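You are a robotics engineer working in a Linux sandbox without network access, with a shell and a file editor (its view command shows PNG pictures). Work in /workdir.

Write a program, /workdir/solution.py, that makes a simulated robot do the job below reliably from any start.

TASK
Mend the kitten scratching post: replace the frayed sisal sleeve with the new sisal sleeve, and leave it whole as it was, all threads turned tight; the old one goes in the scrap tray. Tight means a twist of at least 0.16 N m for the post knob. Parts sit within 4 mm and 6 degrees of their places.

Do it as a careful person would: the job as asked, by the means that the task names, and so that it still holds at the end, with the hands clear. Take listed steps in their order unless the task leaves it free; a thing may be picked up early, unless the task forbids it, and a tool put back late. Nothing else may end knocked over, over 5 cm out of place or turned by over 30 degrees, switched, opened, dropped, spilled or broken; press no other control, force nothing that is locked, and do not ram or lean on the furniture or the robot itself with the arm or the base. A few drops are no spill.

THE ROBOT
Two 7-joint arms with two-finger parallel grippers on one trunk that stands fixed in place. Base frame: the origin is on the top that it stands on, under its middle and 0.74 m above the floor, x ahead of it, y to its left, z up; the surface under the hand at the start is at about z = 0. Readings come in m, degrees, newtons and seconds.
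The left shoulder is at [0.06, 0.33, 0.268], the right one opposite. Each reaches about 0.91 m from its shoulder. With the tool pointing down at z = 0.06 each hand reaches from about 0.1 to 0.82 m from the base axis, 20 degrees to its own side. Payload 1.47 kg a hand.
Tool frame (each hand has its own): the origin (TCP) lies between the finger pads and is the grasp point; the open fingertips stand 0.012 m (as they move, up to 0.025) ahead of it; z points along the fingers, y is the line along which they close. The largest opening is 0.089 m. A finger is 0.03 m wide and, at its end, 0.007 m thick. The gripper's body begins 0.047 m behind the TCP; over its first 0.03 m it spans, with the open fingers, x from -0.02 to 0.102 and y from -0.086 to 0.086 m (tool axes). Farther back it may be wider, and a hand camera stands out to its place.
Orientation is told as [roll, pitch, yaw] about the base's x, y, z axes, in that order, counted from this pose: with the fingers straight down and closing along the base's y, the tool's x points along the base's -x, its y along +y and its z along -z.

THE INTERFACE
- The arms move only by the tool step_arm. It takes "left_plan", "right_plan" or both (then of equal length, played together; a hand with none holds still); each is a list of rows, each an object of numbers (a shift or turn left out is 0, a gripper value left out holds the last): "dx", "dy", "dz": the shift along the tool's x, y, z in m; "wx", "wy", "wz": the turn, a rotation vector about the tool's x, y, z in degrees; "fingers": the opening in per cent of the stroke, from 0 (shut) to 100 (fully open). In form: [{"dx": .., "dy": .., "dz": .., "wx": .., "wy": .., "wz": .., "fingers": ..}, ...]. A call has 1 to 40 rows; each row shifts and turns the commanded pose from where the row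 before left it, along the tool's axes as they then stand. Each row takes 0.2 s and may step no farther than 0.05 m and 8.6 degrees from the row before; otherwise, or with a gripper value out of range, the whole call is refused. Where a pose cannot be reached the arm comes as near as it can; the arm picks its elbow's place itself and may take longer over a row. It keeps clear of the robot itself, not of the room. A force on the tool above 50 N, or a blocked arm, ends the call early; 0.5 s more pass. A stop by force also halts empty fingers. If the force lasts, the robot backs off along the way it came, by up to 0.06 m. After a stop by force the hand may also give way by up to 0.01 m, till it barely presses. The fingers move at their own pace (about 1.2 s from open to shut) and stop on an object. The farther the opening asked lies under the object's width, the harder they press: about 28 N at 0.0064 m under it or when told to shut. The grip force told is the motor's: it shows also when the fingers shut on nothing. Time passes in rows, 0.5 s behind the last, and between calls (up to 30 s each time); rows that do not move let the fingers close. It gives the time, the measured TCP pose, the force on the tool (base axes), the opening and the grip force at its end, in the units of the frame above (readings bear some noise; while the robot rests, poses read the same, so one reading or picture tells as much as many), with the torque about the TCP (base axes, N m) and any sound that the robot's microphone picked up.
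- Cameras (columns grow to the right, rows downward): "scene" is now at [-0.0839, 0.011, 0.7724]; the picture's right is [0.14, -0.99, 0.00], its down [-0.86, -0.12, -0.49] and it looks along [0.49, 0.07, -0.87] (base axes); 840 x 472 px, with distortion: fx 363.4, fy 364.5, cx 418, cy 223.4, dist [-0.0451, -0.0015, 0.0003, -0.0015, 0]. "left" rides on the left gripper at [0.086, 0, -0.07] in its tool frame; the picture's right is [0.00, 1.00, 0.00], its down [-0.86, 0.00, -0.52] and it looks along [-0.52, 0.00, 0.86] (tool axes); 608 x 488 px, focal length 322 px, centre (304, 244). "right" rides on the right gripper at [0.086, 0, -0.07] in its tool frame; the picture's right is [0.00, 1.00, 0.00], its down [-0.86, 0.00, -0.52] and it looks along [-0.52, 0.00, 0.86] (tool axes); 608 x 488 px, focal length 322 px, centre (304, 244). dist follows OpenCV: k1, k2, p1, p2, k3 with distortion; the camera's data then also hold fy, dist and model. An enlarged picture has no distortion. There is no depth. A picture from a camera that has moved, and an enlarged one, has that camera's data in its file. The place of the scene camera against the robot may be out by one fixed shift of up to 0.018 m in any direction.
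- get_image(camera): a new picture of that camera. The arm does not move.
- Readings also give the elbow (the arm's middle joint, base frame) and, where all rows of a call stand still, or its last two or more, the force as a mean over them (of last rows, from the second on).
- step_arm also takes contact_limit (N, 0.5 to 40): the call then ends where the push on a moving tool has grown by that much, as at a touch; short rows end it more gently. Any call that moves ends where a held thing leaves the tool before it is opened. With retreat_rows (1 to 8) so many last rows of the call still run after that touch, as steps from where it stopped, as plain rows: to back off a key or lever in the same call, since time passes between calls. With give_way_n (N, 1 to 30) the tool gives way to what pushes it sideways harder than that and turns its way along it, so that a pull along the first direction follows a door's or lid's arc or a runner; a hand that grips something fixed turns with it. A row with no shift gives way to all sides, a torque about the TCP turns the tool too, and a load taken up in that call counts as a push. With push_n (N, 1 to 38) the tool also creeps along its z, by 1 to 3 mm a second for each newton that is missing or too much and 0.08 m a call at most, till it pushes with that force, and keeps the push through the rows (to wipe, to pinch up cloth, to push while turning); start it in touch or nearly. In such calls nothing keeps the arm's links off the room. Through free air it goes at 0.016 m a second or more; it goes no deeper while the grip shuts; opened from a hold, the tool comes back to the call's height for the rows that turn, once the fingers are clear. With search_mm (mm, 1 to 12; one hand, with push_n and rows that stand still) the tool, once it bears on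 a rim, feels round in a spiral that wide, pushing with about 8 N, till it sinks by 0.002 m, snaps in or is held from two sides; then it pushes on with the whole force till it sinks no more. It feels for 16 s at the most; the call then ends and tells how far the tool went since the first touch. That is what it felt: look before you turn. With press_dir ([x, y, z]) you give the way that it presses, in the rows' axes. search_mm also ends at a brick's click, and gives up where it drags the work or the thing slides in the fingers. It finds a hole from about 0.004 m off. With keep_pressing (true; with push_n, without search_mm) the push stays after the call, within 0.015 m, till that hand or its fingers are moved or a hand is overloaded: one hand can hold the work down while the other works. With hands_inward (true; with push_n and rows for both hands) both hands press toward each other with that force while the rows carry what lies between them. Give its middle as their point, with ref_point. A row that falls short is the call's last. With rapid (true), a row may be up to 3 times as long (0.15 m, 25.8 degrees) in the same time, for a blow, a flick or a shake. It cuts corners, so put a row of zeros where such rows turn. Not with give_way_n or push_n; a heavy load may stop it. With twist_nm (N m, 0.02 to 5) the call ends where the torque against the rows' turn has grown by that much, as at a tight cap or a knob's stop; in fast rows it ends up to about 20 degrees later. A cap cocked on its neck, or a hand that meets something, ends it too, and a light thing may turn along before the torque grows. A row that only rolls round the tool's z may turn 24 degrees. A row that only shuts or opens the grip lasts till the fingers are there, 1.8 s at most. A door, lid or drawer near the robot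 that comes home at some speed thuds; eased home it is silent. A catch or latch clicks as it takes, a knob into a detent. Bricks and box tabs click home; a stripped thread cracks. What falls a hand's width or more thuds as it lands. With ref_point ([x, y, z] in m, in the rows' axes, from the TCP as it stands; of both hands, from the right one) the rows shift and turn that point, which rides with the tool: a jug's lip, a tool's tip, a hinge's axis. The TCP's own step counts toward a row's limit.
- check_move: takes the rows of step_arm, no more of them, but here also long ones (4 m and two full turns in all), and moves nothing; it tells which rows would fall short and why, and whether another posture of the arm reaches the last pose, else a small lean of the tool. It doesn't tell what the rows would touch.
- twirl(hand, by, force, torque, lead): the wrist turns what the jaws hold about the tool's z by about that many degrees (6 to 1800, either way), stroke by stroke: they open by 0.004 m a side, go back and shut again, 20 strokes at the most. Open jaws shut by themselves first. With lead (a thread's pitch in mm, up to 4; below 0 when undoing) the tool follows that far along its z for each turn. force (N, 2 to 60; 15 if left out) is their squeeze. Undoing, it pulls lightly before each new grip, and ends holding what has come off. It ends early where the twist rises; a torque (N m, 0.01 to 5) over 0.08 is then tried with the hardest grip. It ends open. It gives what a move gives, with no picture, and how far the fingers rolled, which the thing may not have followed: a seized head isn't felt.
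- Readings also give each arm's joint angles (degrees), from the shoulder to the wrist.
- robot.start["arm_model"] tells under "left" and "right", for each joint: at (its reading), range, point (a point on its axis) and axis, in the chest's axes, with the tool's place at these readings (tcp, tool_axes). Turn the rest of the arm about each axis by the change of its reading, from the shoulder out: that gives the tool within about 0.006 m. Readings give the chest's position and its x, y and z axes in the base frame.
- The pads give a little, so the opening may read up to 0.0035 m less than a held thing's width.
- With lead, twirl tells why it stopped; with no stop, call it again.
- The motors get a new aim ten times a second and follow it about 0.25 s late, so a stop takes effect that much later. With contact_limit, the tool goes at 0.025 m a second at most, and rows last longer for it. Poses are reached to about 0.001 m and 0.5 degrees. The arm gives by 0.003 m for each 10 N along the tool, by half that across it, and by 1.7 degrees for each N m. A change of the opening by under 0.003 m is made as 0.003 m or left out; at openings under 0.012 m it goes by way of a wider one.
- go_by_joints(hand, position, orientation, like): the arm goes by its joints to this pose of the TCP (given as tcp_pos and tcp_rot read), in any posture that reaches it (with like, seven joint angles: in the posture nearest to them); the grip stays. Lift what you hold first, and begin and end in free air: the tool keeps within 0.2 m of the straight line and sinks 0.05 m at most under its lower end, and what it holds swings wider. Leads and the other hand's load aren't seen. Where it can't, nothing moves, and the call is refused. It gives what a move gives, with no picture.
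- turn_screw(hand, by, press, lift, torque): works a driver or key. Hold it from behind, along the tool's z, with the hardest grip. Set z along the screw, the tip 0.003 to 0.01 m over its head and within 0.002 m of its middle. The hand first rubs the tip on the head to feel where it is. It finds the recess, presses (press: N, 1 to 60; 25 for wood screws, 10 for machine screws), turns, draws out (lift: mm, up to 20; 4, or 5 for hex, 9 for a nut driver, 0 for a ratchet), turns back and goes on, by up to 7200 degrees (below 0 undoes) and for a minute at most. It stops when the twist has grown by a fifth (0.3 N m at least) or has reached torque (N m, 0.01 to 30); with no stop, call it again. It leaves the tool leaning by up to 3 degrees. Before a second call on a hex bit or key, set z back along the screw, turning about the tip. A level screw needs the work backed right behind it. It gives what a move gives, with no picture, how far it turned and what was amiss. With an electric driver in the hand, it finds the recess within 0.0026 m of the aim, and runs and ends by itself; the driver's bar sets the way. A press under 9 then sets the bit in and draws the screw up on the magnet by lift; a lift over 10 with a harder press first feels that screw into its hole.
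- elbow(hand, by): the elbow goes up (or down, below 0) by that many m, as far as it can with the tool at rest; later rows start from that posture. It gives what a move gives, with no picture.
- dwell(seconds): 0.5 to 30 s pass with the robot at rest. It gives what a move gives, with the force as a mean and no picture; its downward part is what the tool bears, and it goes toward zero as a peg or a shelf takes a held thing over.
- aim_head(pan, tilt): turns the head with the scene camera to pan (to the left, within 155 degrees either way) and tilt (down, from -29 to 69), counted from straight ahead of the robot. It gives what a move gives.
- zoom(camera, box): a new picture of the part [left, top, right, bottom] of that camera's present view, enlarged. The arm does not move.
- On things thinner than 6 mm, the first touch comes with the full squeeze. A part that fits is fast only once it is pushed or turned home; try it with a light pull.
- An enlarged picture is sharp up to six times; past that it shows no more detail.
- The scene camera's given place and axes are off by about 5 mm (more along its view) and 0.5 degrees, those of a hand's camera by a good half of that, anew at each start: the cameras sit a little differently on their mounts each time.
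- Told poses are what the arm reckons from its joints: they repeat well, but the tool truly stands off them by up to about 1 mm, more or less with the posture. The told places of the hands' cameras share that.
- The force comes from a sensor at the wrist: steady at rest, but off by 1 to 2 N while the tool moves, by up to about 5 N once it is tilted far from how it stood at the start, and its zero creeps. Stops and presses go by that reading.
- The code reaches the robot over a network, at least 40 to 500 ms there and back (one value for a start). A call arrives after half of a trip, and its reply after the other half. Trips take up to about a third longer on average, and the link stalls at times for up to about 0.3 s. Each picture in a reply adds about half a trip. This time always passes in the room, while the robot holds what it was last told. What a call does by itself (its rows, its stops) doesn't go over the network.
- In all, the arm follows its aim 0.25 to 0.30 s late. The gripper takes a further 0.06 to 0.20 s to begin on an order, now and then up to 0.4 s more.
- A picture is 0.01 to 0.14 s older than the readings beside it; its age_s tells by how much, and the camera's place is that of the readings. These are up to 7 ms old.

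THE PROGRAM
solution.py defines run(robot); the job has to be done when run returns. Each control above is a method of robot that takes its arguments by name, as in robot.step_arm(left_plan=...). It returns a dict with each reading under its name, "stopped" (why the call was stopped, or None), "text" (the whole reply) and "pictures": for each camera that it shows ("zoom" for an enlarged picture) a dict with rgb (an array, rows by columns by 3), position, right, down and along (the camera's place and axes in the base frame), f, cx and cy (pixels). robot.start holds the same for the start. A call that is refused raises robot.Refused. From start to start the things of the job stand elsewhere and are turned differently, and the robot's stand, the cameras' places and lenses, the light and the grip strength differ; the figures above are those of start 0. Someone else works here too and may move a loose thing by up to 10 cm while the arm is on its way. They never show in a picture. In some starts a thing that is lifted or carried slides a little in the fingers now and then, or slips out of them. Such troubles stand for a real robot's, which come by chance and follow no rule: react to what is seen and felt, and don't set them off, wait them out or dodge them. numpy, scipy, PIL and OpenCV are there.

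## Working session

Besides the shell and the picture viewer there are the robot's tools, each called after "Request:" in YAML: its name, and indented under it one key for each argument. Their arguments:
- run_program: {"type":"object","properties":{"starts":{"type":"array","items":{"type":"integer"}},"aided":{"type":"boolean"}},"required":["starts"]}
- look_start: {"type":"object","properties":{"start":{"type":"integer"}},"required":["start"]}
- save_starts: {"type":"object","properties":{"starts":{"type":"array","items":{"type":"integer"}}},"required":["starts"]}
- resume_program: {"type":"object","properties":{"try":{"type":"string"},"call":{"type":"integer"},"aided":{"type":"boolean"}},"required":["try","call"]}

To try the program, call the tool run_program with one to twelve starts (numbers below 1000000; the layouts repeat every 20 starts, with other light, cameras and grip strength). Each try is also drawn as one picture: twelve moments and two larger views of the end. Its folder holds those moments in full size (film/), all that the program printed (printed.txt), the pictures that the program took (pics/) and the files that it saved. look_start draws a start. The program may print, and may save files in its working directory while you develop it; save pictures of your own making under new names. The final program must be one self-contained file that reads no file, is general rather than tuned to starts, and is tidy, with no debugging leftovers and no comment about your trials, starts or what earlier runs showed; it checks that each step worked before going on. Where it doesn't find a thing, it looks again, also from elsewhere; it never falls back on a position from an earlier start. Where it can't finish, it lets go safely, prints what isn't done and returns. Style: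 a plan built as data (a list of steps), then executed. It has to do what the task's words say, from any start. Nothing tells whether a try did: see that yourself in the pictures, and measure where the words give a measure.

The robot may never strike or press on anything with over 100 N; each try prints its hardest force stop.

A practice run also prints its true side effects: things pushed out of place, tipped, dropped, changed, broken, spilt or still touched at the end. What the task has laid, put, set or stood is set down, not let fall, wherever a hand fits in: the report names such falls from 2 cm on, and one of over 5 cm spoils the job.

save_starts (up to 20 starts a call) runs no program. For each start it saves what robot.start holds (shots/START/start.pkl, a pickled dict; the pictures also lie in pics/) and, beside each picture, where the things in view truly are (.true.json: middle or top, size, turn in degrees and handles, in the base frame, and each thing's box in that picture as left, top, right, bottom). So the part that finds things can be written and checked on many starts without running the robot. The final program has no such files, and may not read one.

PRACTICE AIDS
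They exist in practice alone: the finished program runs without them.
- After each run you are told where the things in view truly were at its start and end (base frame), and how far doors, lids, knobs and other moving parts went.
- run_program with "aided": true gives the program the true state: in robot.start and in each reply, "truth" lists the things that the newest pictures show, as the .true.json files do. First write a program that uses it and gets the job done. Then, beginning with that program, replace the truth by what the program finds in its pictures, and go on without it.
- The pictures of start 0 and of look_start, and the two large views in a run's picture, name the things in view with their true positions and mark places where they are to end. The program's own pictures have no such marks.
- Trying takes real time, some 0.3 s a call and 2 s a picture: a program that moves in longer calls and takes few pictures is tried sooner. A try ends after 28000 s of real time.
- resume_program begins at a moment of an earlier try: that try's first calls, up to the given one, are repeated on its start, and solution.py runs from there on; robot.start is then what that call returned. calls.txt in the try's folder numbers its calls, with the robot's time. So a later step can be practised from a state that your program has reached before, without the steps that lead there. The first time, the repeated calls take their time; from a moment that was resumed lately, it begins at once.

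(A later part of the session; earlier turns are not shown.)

```bash
cd /workdir && wc -l src/*.py && cat src/1_head.py
```

```text
  248 src/1_head.py
  249 src/2_arm.py
  391 src/3_vision.py
  365 src/4_bench.py
  628 src/5_job.py
 1881 total
"""Mend the kitten scratching post: swap its frayed sisal sleeve for the new one.

The post is a loose foot with a rod. On the rod sit, from below, the sleeve, an oak ring, a brush ring
and a toy arm; a knob on a threaded stud holds them. PLAN, at the end of this file, lists the steps.

Lengths are in metres and angles in degrees. A tool pose is [x, y, z, yaw, lean]: at lean 0 the fingers
point down, and above 0 they point toward the heading yaw, with the hand's camera beneath them.
"""
from contextlib import suppress
from dataclasses import dataclass
from functools import partial
from itertools import cycle

import cv2
import numpy as np
from scipy.optimize import least_squares
from scipy.spatial.transform import Rotation

# --------------------------------------------------------------------------------------------- things

ROD_RADIUS, ROD_TOP, STUD_TOP = 0.011, 0.242, 0.257
THREAD_PITCH_MM, THREAD_LENGTH = 1.25, 0.007
TIGHT_NM, LOOSEN_NM = 0.25, 0.6
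STROKE = 0.089
TOUCH_N, SEAT_N, GIVE_WAY_N = 4.5, 9.0, 2.0

# Colours, as the ranges of log brightness, log(red / green) and log(blue / green).
RED = ((0, 9), (0.52, 9), (-9, 9))
TEAL = ((0, 9), (-9, -0.25), (-0.27, 9))
GREEN_OR_GREY = ((0, 9), (-0.5, 0.15), (-9, 9))
GREY = ((4.1, 9), (-0.12, 0.2), (-0.26, 9))
WHITE = ((4.5, 9), (-0.12, 0.25), (-0.34, 9))
BLACK = ((0, 4.75), (-0.12, 0.24), (-0.42, 9))
BROWN = ((0, 5.2), (0.1, 0.5), (-0.56, -0.22))
WOOD = ((0, 9), (0.11, 0.55), (-9, -0.14))
STRAW = ((4.1, 9), (0.08, 0.42), (-9, -0.37))
NEUTRAL = (0.05, -0.09)     # the last two of these for white and grey things


@dataclass(frozen=True)
class Slab:
    """A thing with a rectangular ground plan. Its place is the middle of its top."""
    name: str
    colour: tuple
    half: tuple         # half its length and width
    corner: float       # radius of its corners
    top: float


@dataclass(frozen=True)
class Part:
    """A part of the post. Its place is the middle of its round body."""
    name: str
    colour: tuple
    width: float        # between the jaws
    radius: float       # of its rims
    bore: float = 0.0   # radius of its hole
    bevel: float = 0.0  # how far the rims lie back from its ends
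    height: float = 0.0
    seat: float = 0.0   # z of its underside on the post
    grip: float = 0.0   # distance of the grasp point from its middle
    lean: float = 0.0   # of the hand that holds it upright


BOARD = Slab("board", GREEN_OR_GREY, (0.272, 0.097), 0.018, 0.01)
FOOT = Slab("post's foot", GREY, (0.0903, 0.0903), 0.02, 0.032)
TRAY = Slab("scrap tray", RED, (0.092, 0.069), 0.012, 0.042)
LEAFLET = Slab("leaflet", WHITE, (0.211, 0.0965), 0.0, 0.265)
TRAY_FLOOR = 0.014
LEAFLET_RIDGE = 0.056   # how far behind its middle the leaflet's top edge stands
LEAFLET_HEM = 0.005     # z of its bottom edge

KNOB = Part("post knob", BLACK, 0.036, 0.0184, 0.0, 0.0033, 0.028, 0.243, 0.015)
TOY = Part("toy arm", RED, 0.046, 0.0234, 0.012, 0.0005, 0.015, 0.228, 0.018)
BRUSH = Part("brush ring", TEAL, 0.051, 0.0222, 0.0116, 0.0008, 0.03, 0.198, 0.012)
OAK = Part("oak ring", WOOD, 0.055, 0.0294, 0.0116, 0.0018, 0.016, 0.182, 0.0205)
OLD = Part("frayed sleeve", BROWN, 0.052, 0.028, 0.0115, 0.0005, 0.15, 0.032, 0.05, 65.0)
NEW = Part("new sleeve", STRAW, 0.052, 0.028, 0.0115, 0.0005, 0.15, 0.032, 0.05, 50.0)
BALL = Part("toy ball", RED, 0.028, 0.014)
TOY_BALLS = np.array([[0.0662, 0, 0.0185], [-0.0662, 0, 0.0185]])
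TOY_LENGTH, TOY_BAR_WIDTH = 0.16, 0.022
TOY_ON_SIDE = 121.0     # its tilt when it lies on both balls and the rim of its hub


class Trouble(Exception):
    """Something did not go as it should."""


class Slipped(Trouble):
    """The held part has left the fingers."""


class NoWay(Trouble):
    """There is no clear route to a pose."""


# ------------------------------------------------------------------------------------------- geometry

def wrap(angle, period=360.0):
    """The angle brought to within half a period of zero."""
    return (angle + period / 2) % period - period / 2


def heading(yaw):
    yaw = np.radians(yaw)
    return np.stack([np.cos(yaw), np.sin(yaw)], -1)


def bearing(vector):
    return np.degrees(np.arctan2(vector[..., 1], vector[..., 0]))


def norm(vectors):
    return np.linalg.norm(vectors, axis=-1)


def unit(vectors):
    return vectors / np.maximum(norm(vectors), 1e-12)[..., None]


def grid(*values):
    """Rows with every combination of the values."""
    return np.stack(np.meshgrid(*values, indexing="ij"), -1).reshape(-1, len(values))


def pose(xy, z, yaw, lean=0.0):
    return np.array([xy[0], xy[1], z, yaw, lean], float)


def at_height(tool_pose, z):
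    return pose(tool_pose, z, *tool_pose[3:])


def raised(tool_pose, by):
    return at_height(tool_pose, tool_pose[2] + by)


def tool_axes(yaw, lean):
    """The tool's axes, as columns in the base frame."""
    yaw, lean = np.broadcast_arrays(np.radians(yaw), np.radians(lean))
    cy, sy, cl, sl = np.cos(yaw), np.sin(yaw), np.cos(lean), np.sin(lean)
    columns = [[-cl * cy, -cl * sy, -sl], [-sy, cy, 0 * cy], [sl * cy, sl * sy, -cl]]
    return np.stack([np.stack(column, -1) for column in columns], -1)


@dataclass(frozen=True, eq=False)
class Place:
    """A point with axes (as columns), or an array of such."""
    centre: np.ndarray
    axes: np.ndarray

    @classmethod
    def at(cls, xy, z, yaw=0.0, roll=0.0):
        """Rolled about its own x, which points along the heading yaw."""
        x, y, z, yaw, roll = np.broadcast_arrays(*np.asarray(xy, float).T, z, yaw, roll)
        turn = Rotation.from_euler("xz", np.stack([roll, yaw], -1), degrees=True)
        return cls(np.stack([x, y, z], -1), turn.as_matrix())

    @property
    def xy(self):
        return self.centre[..., :2]

    @property
    def z(self):
        return self.centre[..., 2]

    @property
    def axis(self):
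        return self.axes[..., 2]

    @property
    def yaw(self):
        return bearing(self.axes[..., 0])

    @property
    def tilt(self):
        return np.degrees(np.arccos(np.clip(self.axis[..., 2], -1, 1)))

    def __getitem__(self, index):
        return Place(self.centre[index], self.axes[index])

    def __matmul__(self, other):
        return Place(self.centre + (self.axes @ other.centre[..., None])[..., 0], self.axes @ other.axes)

    def inverse(self):
        return Place(-self.axes.T @ self.centre, self.axes.T)

    def points(self, local):
        return self.centre[..., None, :] + local @ np.swapaxes(self.axes, -1, -2)

    def balls(self, local):
        """Balls [x, y, z, radius] given in these axes."""
        return np.column_stack([self.points(local[:, :3]), local[:, 3]])


def half_height(part, axis):
    """How far the part's round body reaches under its middle, with its axis pointing this way."""
    return abs(axis[..., 2]) * part.height / 2 + norm(axis[..., :2]) * part.width / 2


def part_balls(part):
    """Balls [x, y, z, radius] that cover the part, in its own axes."""
    if part is TOY:
        ends = np.vstack([TOY_BALLS, TOY_BALLS * [1, 0, 0], TOY_BALLS * [0.6, 0, 0]])
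        return np.vstack([np.insert(ends, 3, BALL.radius + 0.001, 1), [0, 0, 0, part.radius]])
    spread = max(part.height / 2 - 0.023, 0)
    return grid([0], [0], np.linspace(-spread, spread, 1 + int(spread / 0.015)), [part.width / 2 + 0.004])


def corners(slab, place):
    return place.points(np.array([[1, 1, 0], [-1, 1, 0], [-1, -1, 0], [1, -1, 0]]) * [*slab.half, 0])


def block(xy, top, half=(0.0, 0.0), yaw=0.0, radius=0.0):
    """An upright obstacle on the table: a rectangle grown by a radius."""
    return [xy[0], xy[1], *heading(yaw), *half, radius, top]


def blocks_of(thing, place):
    """Blocks that cover the thing."""
    if isinstance(thing, Part):
        return [block((x, y), z + radius, radius=radius) for x, y, z, radius in place.balls(part_balls(thing))]
    if thing is TRAY:
        ends = corners(TRAY, place)
        return [block((a + b) / 2, TRAY.top, (norm(a - b) / 2, 0), bearing(a - b), 0.003)
                for a, b in zip(ends, np.roll(ends, 1, 0))]
    if thing is LEAFLET:
        steps = np.r_[np.arange(0, 0.5, 0.05), np.linspace(0.5, 1, 6)]
        return [block(place.xy + 0.075 * step * heading(place.yaw + 90), LEAFLET.top * top,
                      np.subtract(LEAFLET.half, (0, 0.075 * step)), place.yaw) for step, top in zip(steps, steps[1:])]
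    return [block(place.xy, thing.top, thing.half, place.yaw)]


def outside(points, blocks):
    """How far each point lies outside the ground plan of each block (below 0: inside)."""
    x, y, cos, sin, half_u, half_v, radius, _ = np.asarray(blocks).T
    dx, dy = points[..., 0, None] - x, points[..., 1, None] - y
    u, v = abs(dx * cos + dy * sin) - half_u, abs(dy * cos - dx * sin) - half_v
    return np.hypot(np.maximum(u, 0), np.maximum(v, 0)) + np.minimum(np.maximum(u, v), 0) - radius


def clearance(points, blocks):
    """The distance of each point from the nearest block."""
    aside, above = outside(points, blocks), points[..., 2, None] - np.asarray(blocks)[:, 7]
    gap = np.hypot(np.maximum(aside, 0), np.maximum(above, 0)) + np.minimum(np.maximum(aside, above), 0)
    return gap.min(-1)
```

```bash
cd /workdir && cat src/2_arm.py
```

```text
# ----------------------------------------------------------------------------------------------- arms

class Link:
    """The robot and its latest readings."""

    def __init__(self, robot):
        self.robot, self.now = robot, robot.start

    def call(self, name, **arguments):
        try:
            reply = getattr(self.robot, name)(**arguments)
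        except self.robot.Refused as refusal:
            raise Trouble(f"{name} was refused: {refusal}") from refusal
        if "left_tcp_pos" in reply:
            self.now = reply
        return reply


def finger_balls(opening):
    """Balls [x, y, z, radius] in the tool frame that cover the fingers and the palm."""
    side = opening / 2 + 0.004
    finger = np.array([[0.006, side, 0.013, 0.006], [-0.006, side, 0.013, 0.006], [0, side + 0.003, -0.012, 0.014],
                       [0, side + 0.014, -0.05, 0.022]])
    return np.vstack([finger, finger * [1, -1, 1, 1], [0, 0, -0.068, 0.021]])


class Arm:
    """One arm: its kinematics, the rehearsal of routes, and checked moves."""

    # Balls in the tool frame that cover the hand behind its fingers, with the camera.
    HAND = np.array([[0, 0.045, -0.09, 0.03], [0, -0.045, -0.09, 0.03], [0, 0, -0.118, 0.04], [0, 0, -0.16, 0.045],
                     [0, 0, -0.205, 0.045], [0, 0, -0.25, 0.05], [0.092, 0, -0.08, 0.026], [0.06, 0, -0.11, 0.018]])
    LINK_RADIUS = 0.07
    FULL_STRETCH = 0.645    # from shoulder to wrist
    # The least x and z of a route's middle stretch, and the share of the way before and after that stretch.
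    DETOURS = [(-1, 0, 0.3), (-1, 0.2, 0), (-1, 0.33, 0), (-1, 0.42, 0), (0.25, 0.33, 0.3), (0.3, 0.45, 0.2)]

    def __init__(self, link, side):
        self.link, self.side = link, side
        model, chest = link.robot.start["arm_model"][side], np.array(link.now["chest position"])
        self.zero, self.limits = np.radians(model["at"]), np.radians(model["range"])
        self.limits[5, 0] = np.radians(4)   # a straight wrist can't follow a route
        self.points, self.axes = np.array(model["point"]) + chest, unit(np.array(model["axis"]))
        self.home = Place(np.array(model["tcp"]) + chest, np.array(model["tool_axes"]).T)
        self.shoulder = self.points[0, :2]
        self.aim = self.tool
        self.way_back = []      # the route by which it came

    def reading(self, name):
        return np.array(self.link.now[f"{self.side}_{name}"], float)

    @property
    def joints(self):
        return np.radians(self.reading("joint angles"))[None]

    @property
    def tool(self):
        """The tool's place as it is read."""
        turn = Rotation.from_euler("xyz", self.reading("tcp_rot"), degrees=True).as_matrix()
        return Place(self.reading("tcp_pos"), turn @ np.diag([-1.0, 1.0, -1.0]))

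    @property
    def pose(self):
        """The pose that the arm was last told to hold."""
        yaw = bearing(self.aim.axes[:, 1]) - 90
        lean = np.degrees(np.arctan2(self.aim.axis[:2] @ heading(yaw), -self.aim.axis[2]))
        rolled = -np.sign(self.axes[6] @ self.home.axis) * self.reading("joint angles")[6]
        expected = self.easy_yaw(self.aim.xy) + rolled
        return pose(self.aim.xy, self.aim.z, expected + wrap(yaw - expected), lean)

    def easy_yaw(self, xy):
        """The yaw at which the wrist is in the middle of its range over this place."""
        return bearing(np.asarray(xy)[..., :2] - self.shoulder) + 180

    def unwound(self, poses):
        """The poses with their yaw counted so that the wrist need not pass its stop."""
        poses = np.array(poses, float)
        easy = self.easy_yaw(poses)
        poses[..., 3] = easy + wrap(poses[..., 3] - easy)
        return poses

    def forward(self, joints):
        """Points and axes of the joints, and the tool's place, for rows of joint angles."""
        turn, shift = np.tile(np.eye(3), (len(joints), 1, 1)), np.zeros((len(joints), 3))
        points, axes = [], []
        for point, axis, angles in zip(self.points, self.axes, (joints - self.zero).T):
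            points.append(turn @ point + shift)
            axes.append(turn @ axis)
            turn = turn @ Rotation.from_rotvec(angles[:, None] * axis).as_matrix()
            shift = points[-1] - turn @ point
        return np.stack(points, 1), np.stack(axes, 1), Place(shift, turn) @ self.home

    def balls(self, joints, front):
        """Centres and radii of the front balls (fingers and load), then of balls that cover hand and forearm."""
        points, _, tool = self.forward(joints)
        hand = np.vstack([front, self.HAND])
        share = np.linspace(0, 1, 5)[:, None]
        forearm = points[:, None, 5] * (1 - share) + points[:, None, 3] * share
        return np.concatenate([tool.points(hand[:, :3]), forearm], 1), np.r_[hand[:, 3], [self.LINK_RADIUS] * 5]

    def body(self):
        """Balls that cover the whole arm as it stands."""
        centres, radii = self.balls(self.joints, finger_balls(self.reading("width")))
        points = self.forward(self.joints)[0][0]
        upper = np.vstack([np.linspace([*self.shoulder, 0.05], points[1], 5), np.linspace(points[1], points[3], 6)])
        return np.vstack([np.column_stack([centres[0], radii]), np.insert(upper, 3, self.LINK_RADIUS, 1), [*points[1], 0.09]])

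    def follow(self, joints, poses):
        """The least change of the joints that brings the tool to nearby poses, and how far that stretches the arm."""
        wanted = tool_axes(poses[:, 3], poses[:, 4])
        for _ in range(3):
            points, axes, tool = self.forward(joints)
            askew = Rotation.from_matrix(wanted @ tool.axes.transpose(0, 2, 1)).as_rotvec()
            error = np.hstack([poses[:, :3] - tool.centre, askew])
            effect = np.concatenate([np.cross(axes, tool.centre[:, None] - points), axes], 2)
            damped = effect.transpose(0, 2, 1) @ effect + 1e-3 * np.eye(6)
            joints = joints + np.clip(effect @ np.linalg.solve(damped, error[..., None]), -0.5, 0.5)[..., 0]
        return joints, np.where(norm(error[:, :3]) < 0.02, norm(points[:, 5] - points[:, 1]), self.FULL_STRETCH)

    def rehearse(self, routes, front, blocks, other=None, squeeze=0.0):
        """A cost for each route, by its nearness to obstacles and joint stops; infinite where it can't be taken.

        On an upright leg the front balls may come near the table and whatever stands right beneath the tool.
        The last leg is gone by feel, and may come closer to obstacles by squeeze.
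        """
        routes, blocks = self.unwound(routes), np.array(blocks)
        joints, start = np.tile(self.joints, (len(routes), 1)), np.tile(self.pose, (len(routes), 1))
        others = other.body() if other else None
        gaps, margins, length = [], [], 0
        for end, leeway in zip(routes.transpose(1, 0, 2), squeeze * np.eye(routes.shape[1])[-1]):
            upright = norm((end - start)[:, :2]) < 0.02
            ends = end[upright]
            beneath = (blocks[:, -1] < ends[:, 2:3] + 0.04) | (norm(ends[:, None, :2] - blocks[:, :2]) < 0.008)
            beside = blocks[~(beneath & (outside(ends, blocks) < 0.005)).any(0)]
            steps = int(np.max(abs(end - start) / [0.025, 0.025, 0.03, 15, 15])) + 1
            for share in np.linspace(0, 1, steps + 1)[1:]:
                joints, stretch = self.follow(joints, start + share * (end - start))
                centres, radii = self.balls(joints, front)
                gap = np.minimum(clearance(centres, blocks) + leeway, centres[..., 2])
                if gaps:
                    gap[upright, :len(front)] = clearance(centres[upright, :len(front)], beside) + leeway
                if other:
                    gap = np.minimum(gap, (norm(centres[:, :, None] - others[:, :3]) - others[:, 3]).min(-1))
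                gaps.append(gap - radii)
                to_stops = np.degrees(np.minimum(joints - self.limits[:, 0], self.limits[:, 1] - joints))
                margins.append(np.column_stack([to_stops, 500 * (self.FULL_STRETCH - stretch)]))
            length = length + norm((end - start) / [1, 1, 1, 600, 600])
            start = end
        gap, margin = np.min(gaps[1:], 0), np.min(margins, 0)
        cost = np.exp(-gap / 0.015).sum(1) + 3 * np.exp(-np.maximum(margin, 0) / 20).sum(1) + 0.6 * length
        possible = (gap > np.minimum(0.002, gaps[0] - 0.002)).all(1) & (margin > np.minimum(4, margins[0] - 1)).all(1)
        return np.where(possible, cost, np.inf)

    def routes(self, goals, rise):
        """Ways to each goal that end with a descent by rise: direct, or by a stretch that is higher and farther out."""
        here, routes = self.pose, []
        for goal in self.unwound(goals):
            entry = raised(goal, rise)
            for least_x, least_z, inset in self.DETOURS:
                middle = np.array([here + inset * (entry - here), entry + inset * (here - entry)])
                middle[:, [0, 2]] = np.maximum(middle[:, [0, 2]], [least_x, least_z])
                routes.append([here, *middle, entry, goal])
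        return np.array(routes)

    def rows(self, poses):
        """The rows that lead from the commanded pose through these poses."""
        rows, before = [], self.aim
        for target in poses:
            after = Place(target[:3], tool_axes(*target[3:]))
            step = before.inverse() @ after
            numbers = np.r_[step.centre, Rotation.from_matrix(step.axes).as_rotvec(degrees=True)]
            rows.append(dict(zip(("dx", "dy", "dz", "wx", "wy", "wz"), numbers.tolist())))
            before = after
        return rows

    def path(self, route, stride, turn, ease):
        """Poses along the route, at most a stride and a turn apart; with ease, each leg starts and ends slowly."""
        poses, start = [], self.pose
        for end in self.unwound(np.reshape(route, (-1, 5))):
            if norm(end[:2] - start[:2]) < 0.05 and abs(wrap(end[3] - start[3])) < 30:
                end[3] = start[3] + wrap(end[3] - start[3])
            length = max(norm(end[:3] - start[:3]) / stride, norm(end[3:] - start[3:]) / turn, 0.1)
            ramp = [1 / 3, 2 / 3] if ease and length > 2 else [1 / 2] if ease and length > 0.5 else []
            paces = np.array(ramp + [1] * int(np.ceil(length - len(ramp))) + ramp[::-1])
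            poses += [start + share * (end - start) for share in np.cumsum(paces) / paces.sum()]
            start = end
        return poses

    def can_take(self, route):
        """Whether the robot itself finds the route within its reach."""
        rows = self.rows(self.path(route, 0.2, 60, ease=False))
        try:
            return "would fall short" not in self.link.call("check_move", **{f"{self.side}_plan": rows})["text"]
        except Trouble:
            return False

    def act(self, name, **arguments):
        """A call after which the commanded pose is known only from the readings; gives why it stopped."""
        stopped = self.link.call(name, **arguments)["stopped"] or ""
        self.aim = self.tool
        return stopped

    def move(self, *route, speed=0.2, opening=None, touch=None, give_way=None):
        """Go through the route. With touch (N), end at a contact and tell whether there was one."""
        poses = self.path(route, 0.2 * speed, 8.0, ease=touch is None)
        options = {name: force for name, force in (("contact_limit", touch), ("give_way_n", give_way)) if force}
        for first in range(0, len(poses), 40):
            batch, start = poses[first:first + 40], self.aim
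            rows = self.rows(batch)
            if opening is not None:
                rows[0]["fingers"] = min(100.0, 100 * opening / STROKE)
            stopped = self.act("step_arm", **{f"{self.side}_plan": rows}, **options)
            if "left the tool" in stopped:
                raise Slipped("the part has left the fingers")
            if touch and "as was asked" in stopped:
                return True
            if stopped:
                raise Trouble(f"the {self.side} arm {stopped}")
            if not give_way:
                self.arrive(Place(batch[-1][:3], tool_axes(*batch[-1][3:])), norm(batch[-1][:3] - start.centre))
        return False

    def arrive(self, wanted, way):
        """Check that the tool is where it was sent; only what exceeds the arm's slack counts as a change of aim."""
        off, askew = self.tool.centre - wanted.centre, Rotation.from_matrix(wanted.axes.T @ self.tool.axes).as_rotvec()
        if norm(off) > 0.004 + 0.01 * way or norm(askew) > np.radians(2):
            raise Trouble(f"the {self.side} arm fell short of its pose")
        share = max(0.25, 1 - 0.0006 / max(norm(off), 0.0006))
        self.aim = Place(wanted.centre + share * off, wanted.axes @ Rotation.from_rotvec(0.25 * askew).as_matrix())

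    @property
    def twisted(self):
        """Whether the upper arm or the forearm has rolled round toward its stop."""
        return abs(self.reading("joint angles")[[2, 4]]).max() > 110

    def untwist(self):
        """Take the plainest posture for the present pose, which has to be in free air."""
        angles = self.reading("joint angles")
        plain = [wrap(angles[0] + angles[2]), 0.0, 0.0, 90.0, 0.0, 90.0, 0.0]
        self.act("go_by_joints", hand=self.side, position=self.reading("tcp_pos").tolist(),
                 orientation=self.reading("tcp_rot").tolist(), like=np.array(plain).tolist())

    def fingers(self, opening):
        """Drive the jaws to this opening."""
        rows = [{"fingers": min(100.0, 100 * opening / STROKE)}]
        if self.link.call("step_arm", **{f"{self.side}_plan": rows})["stopped"]:
            self.aim = self.tool
```

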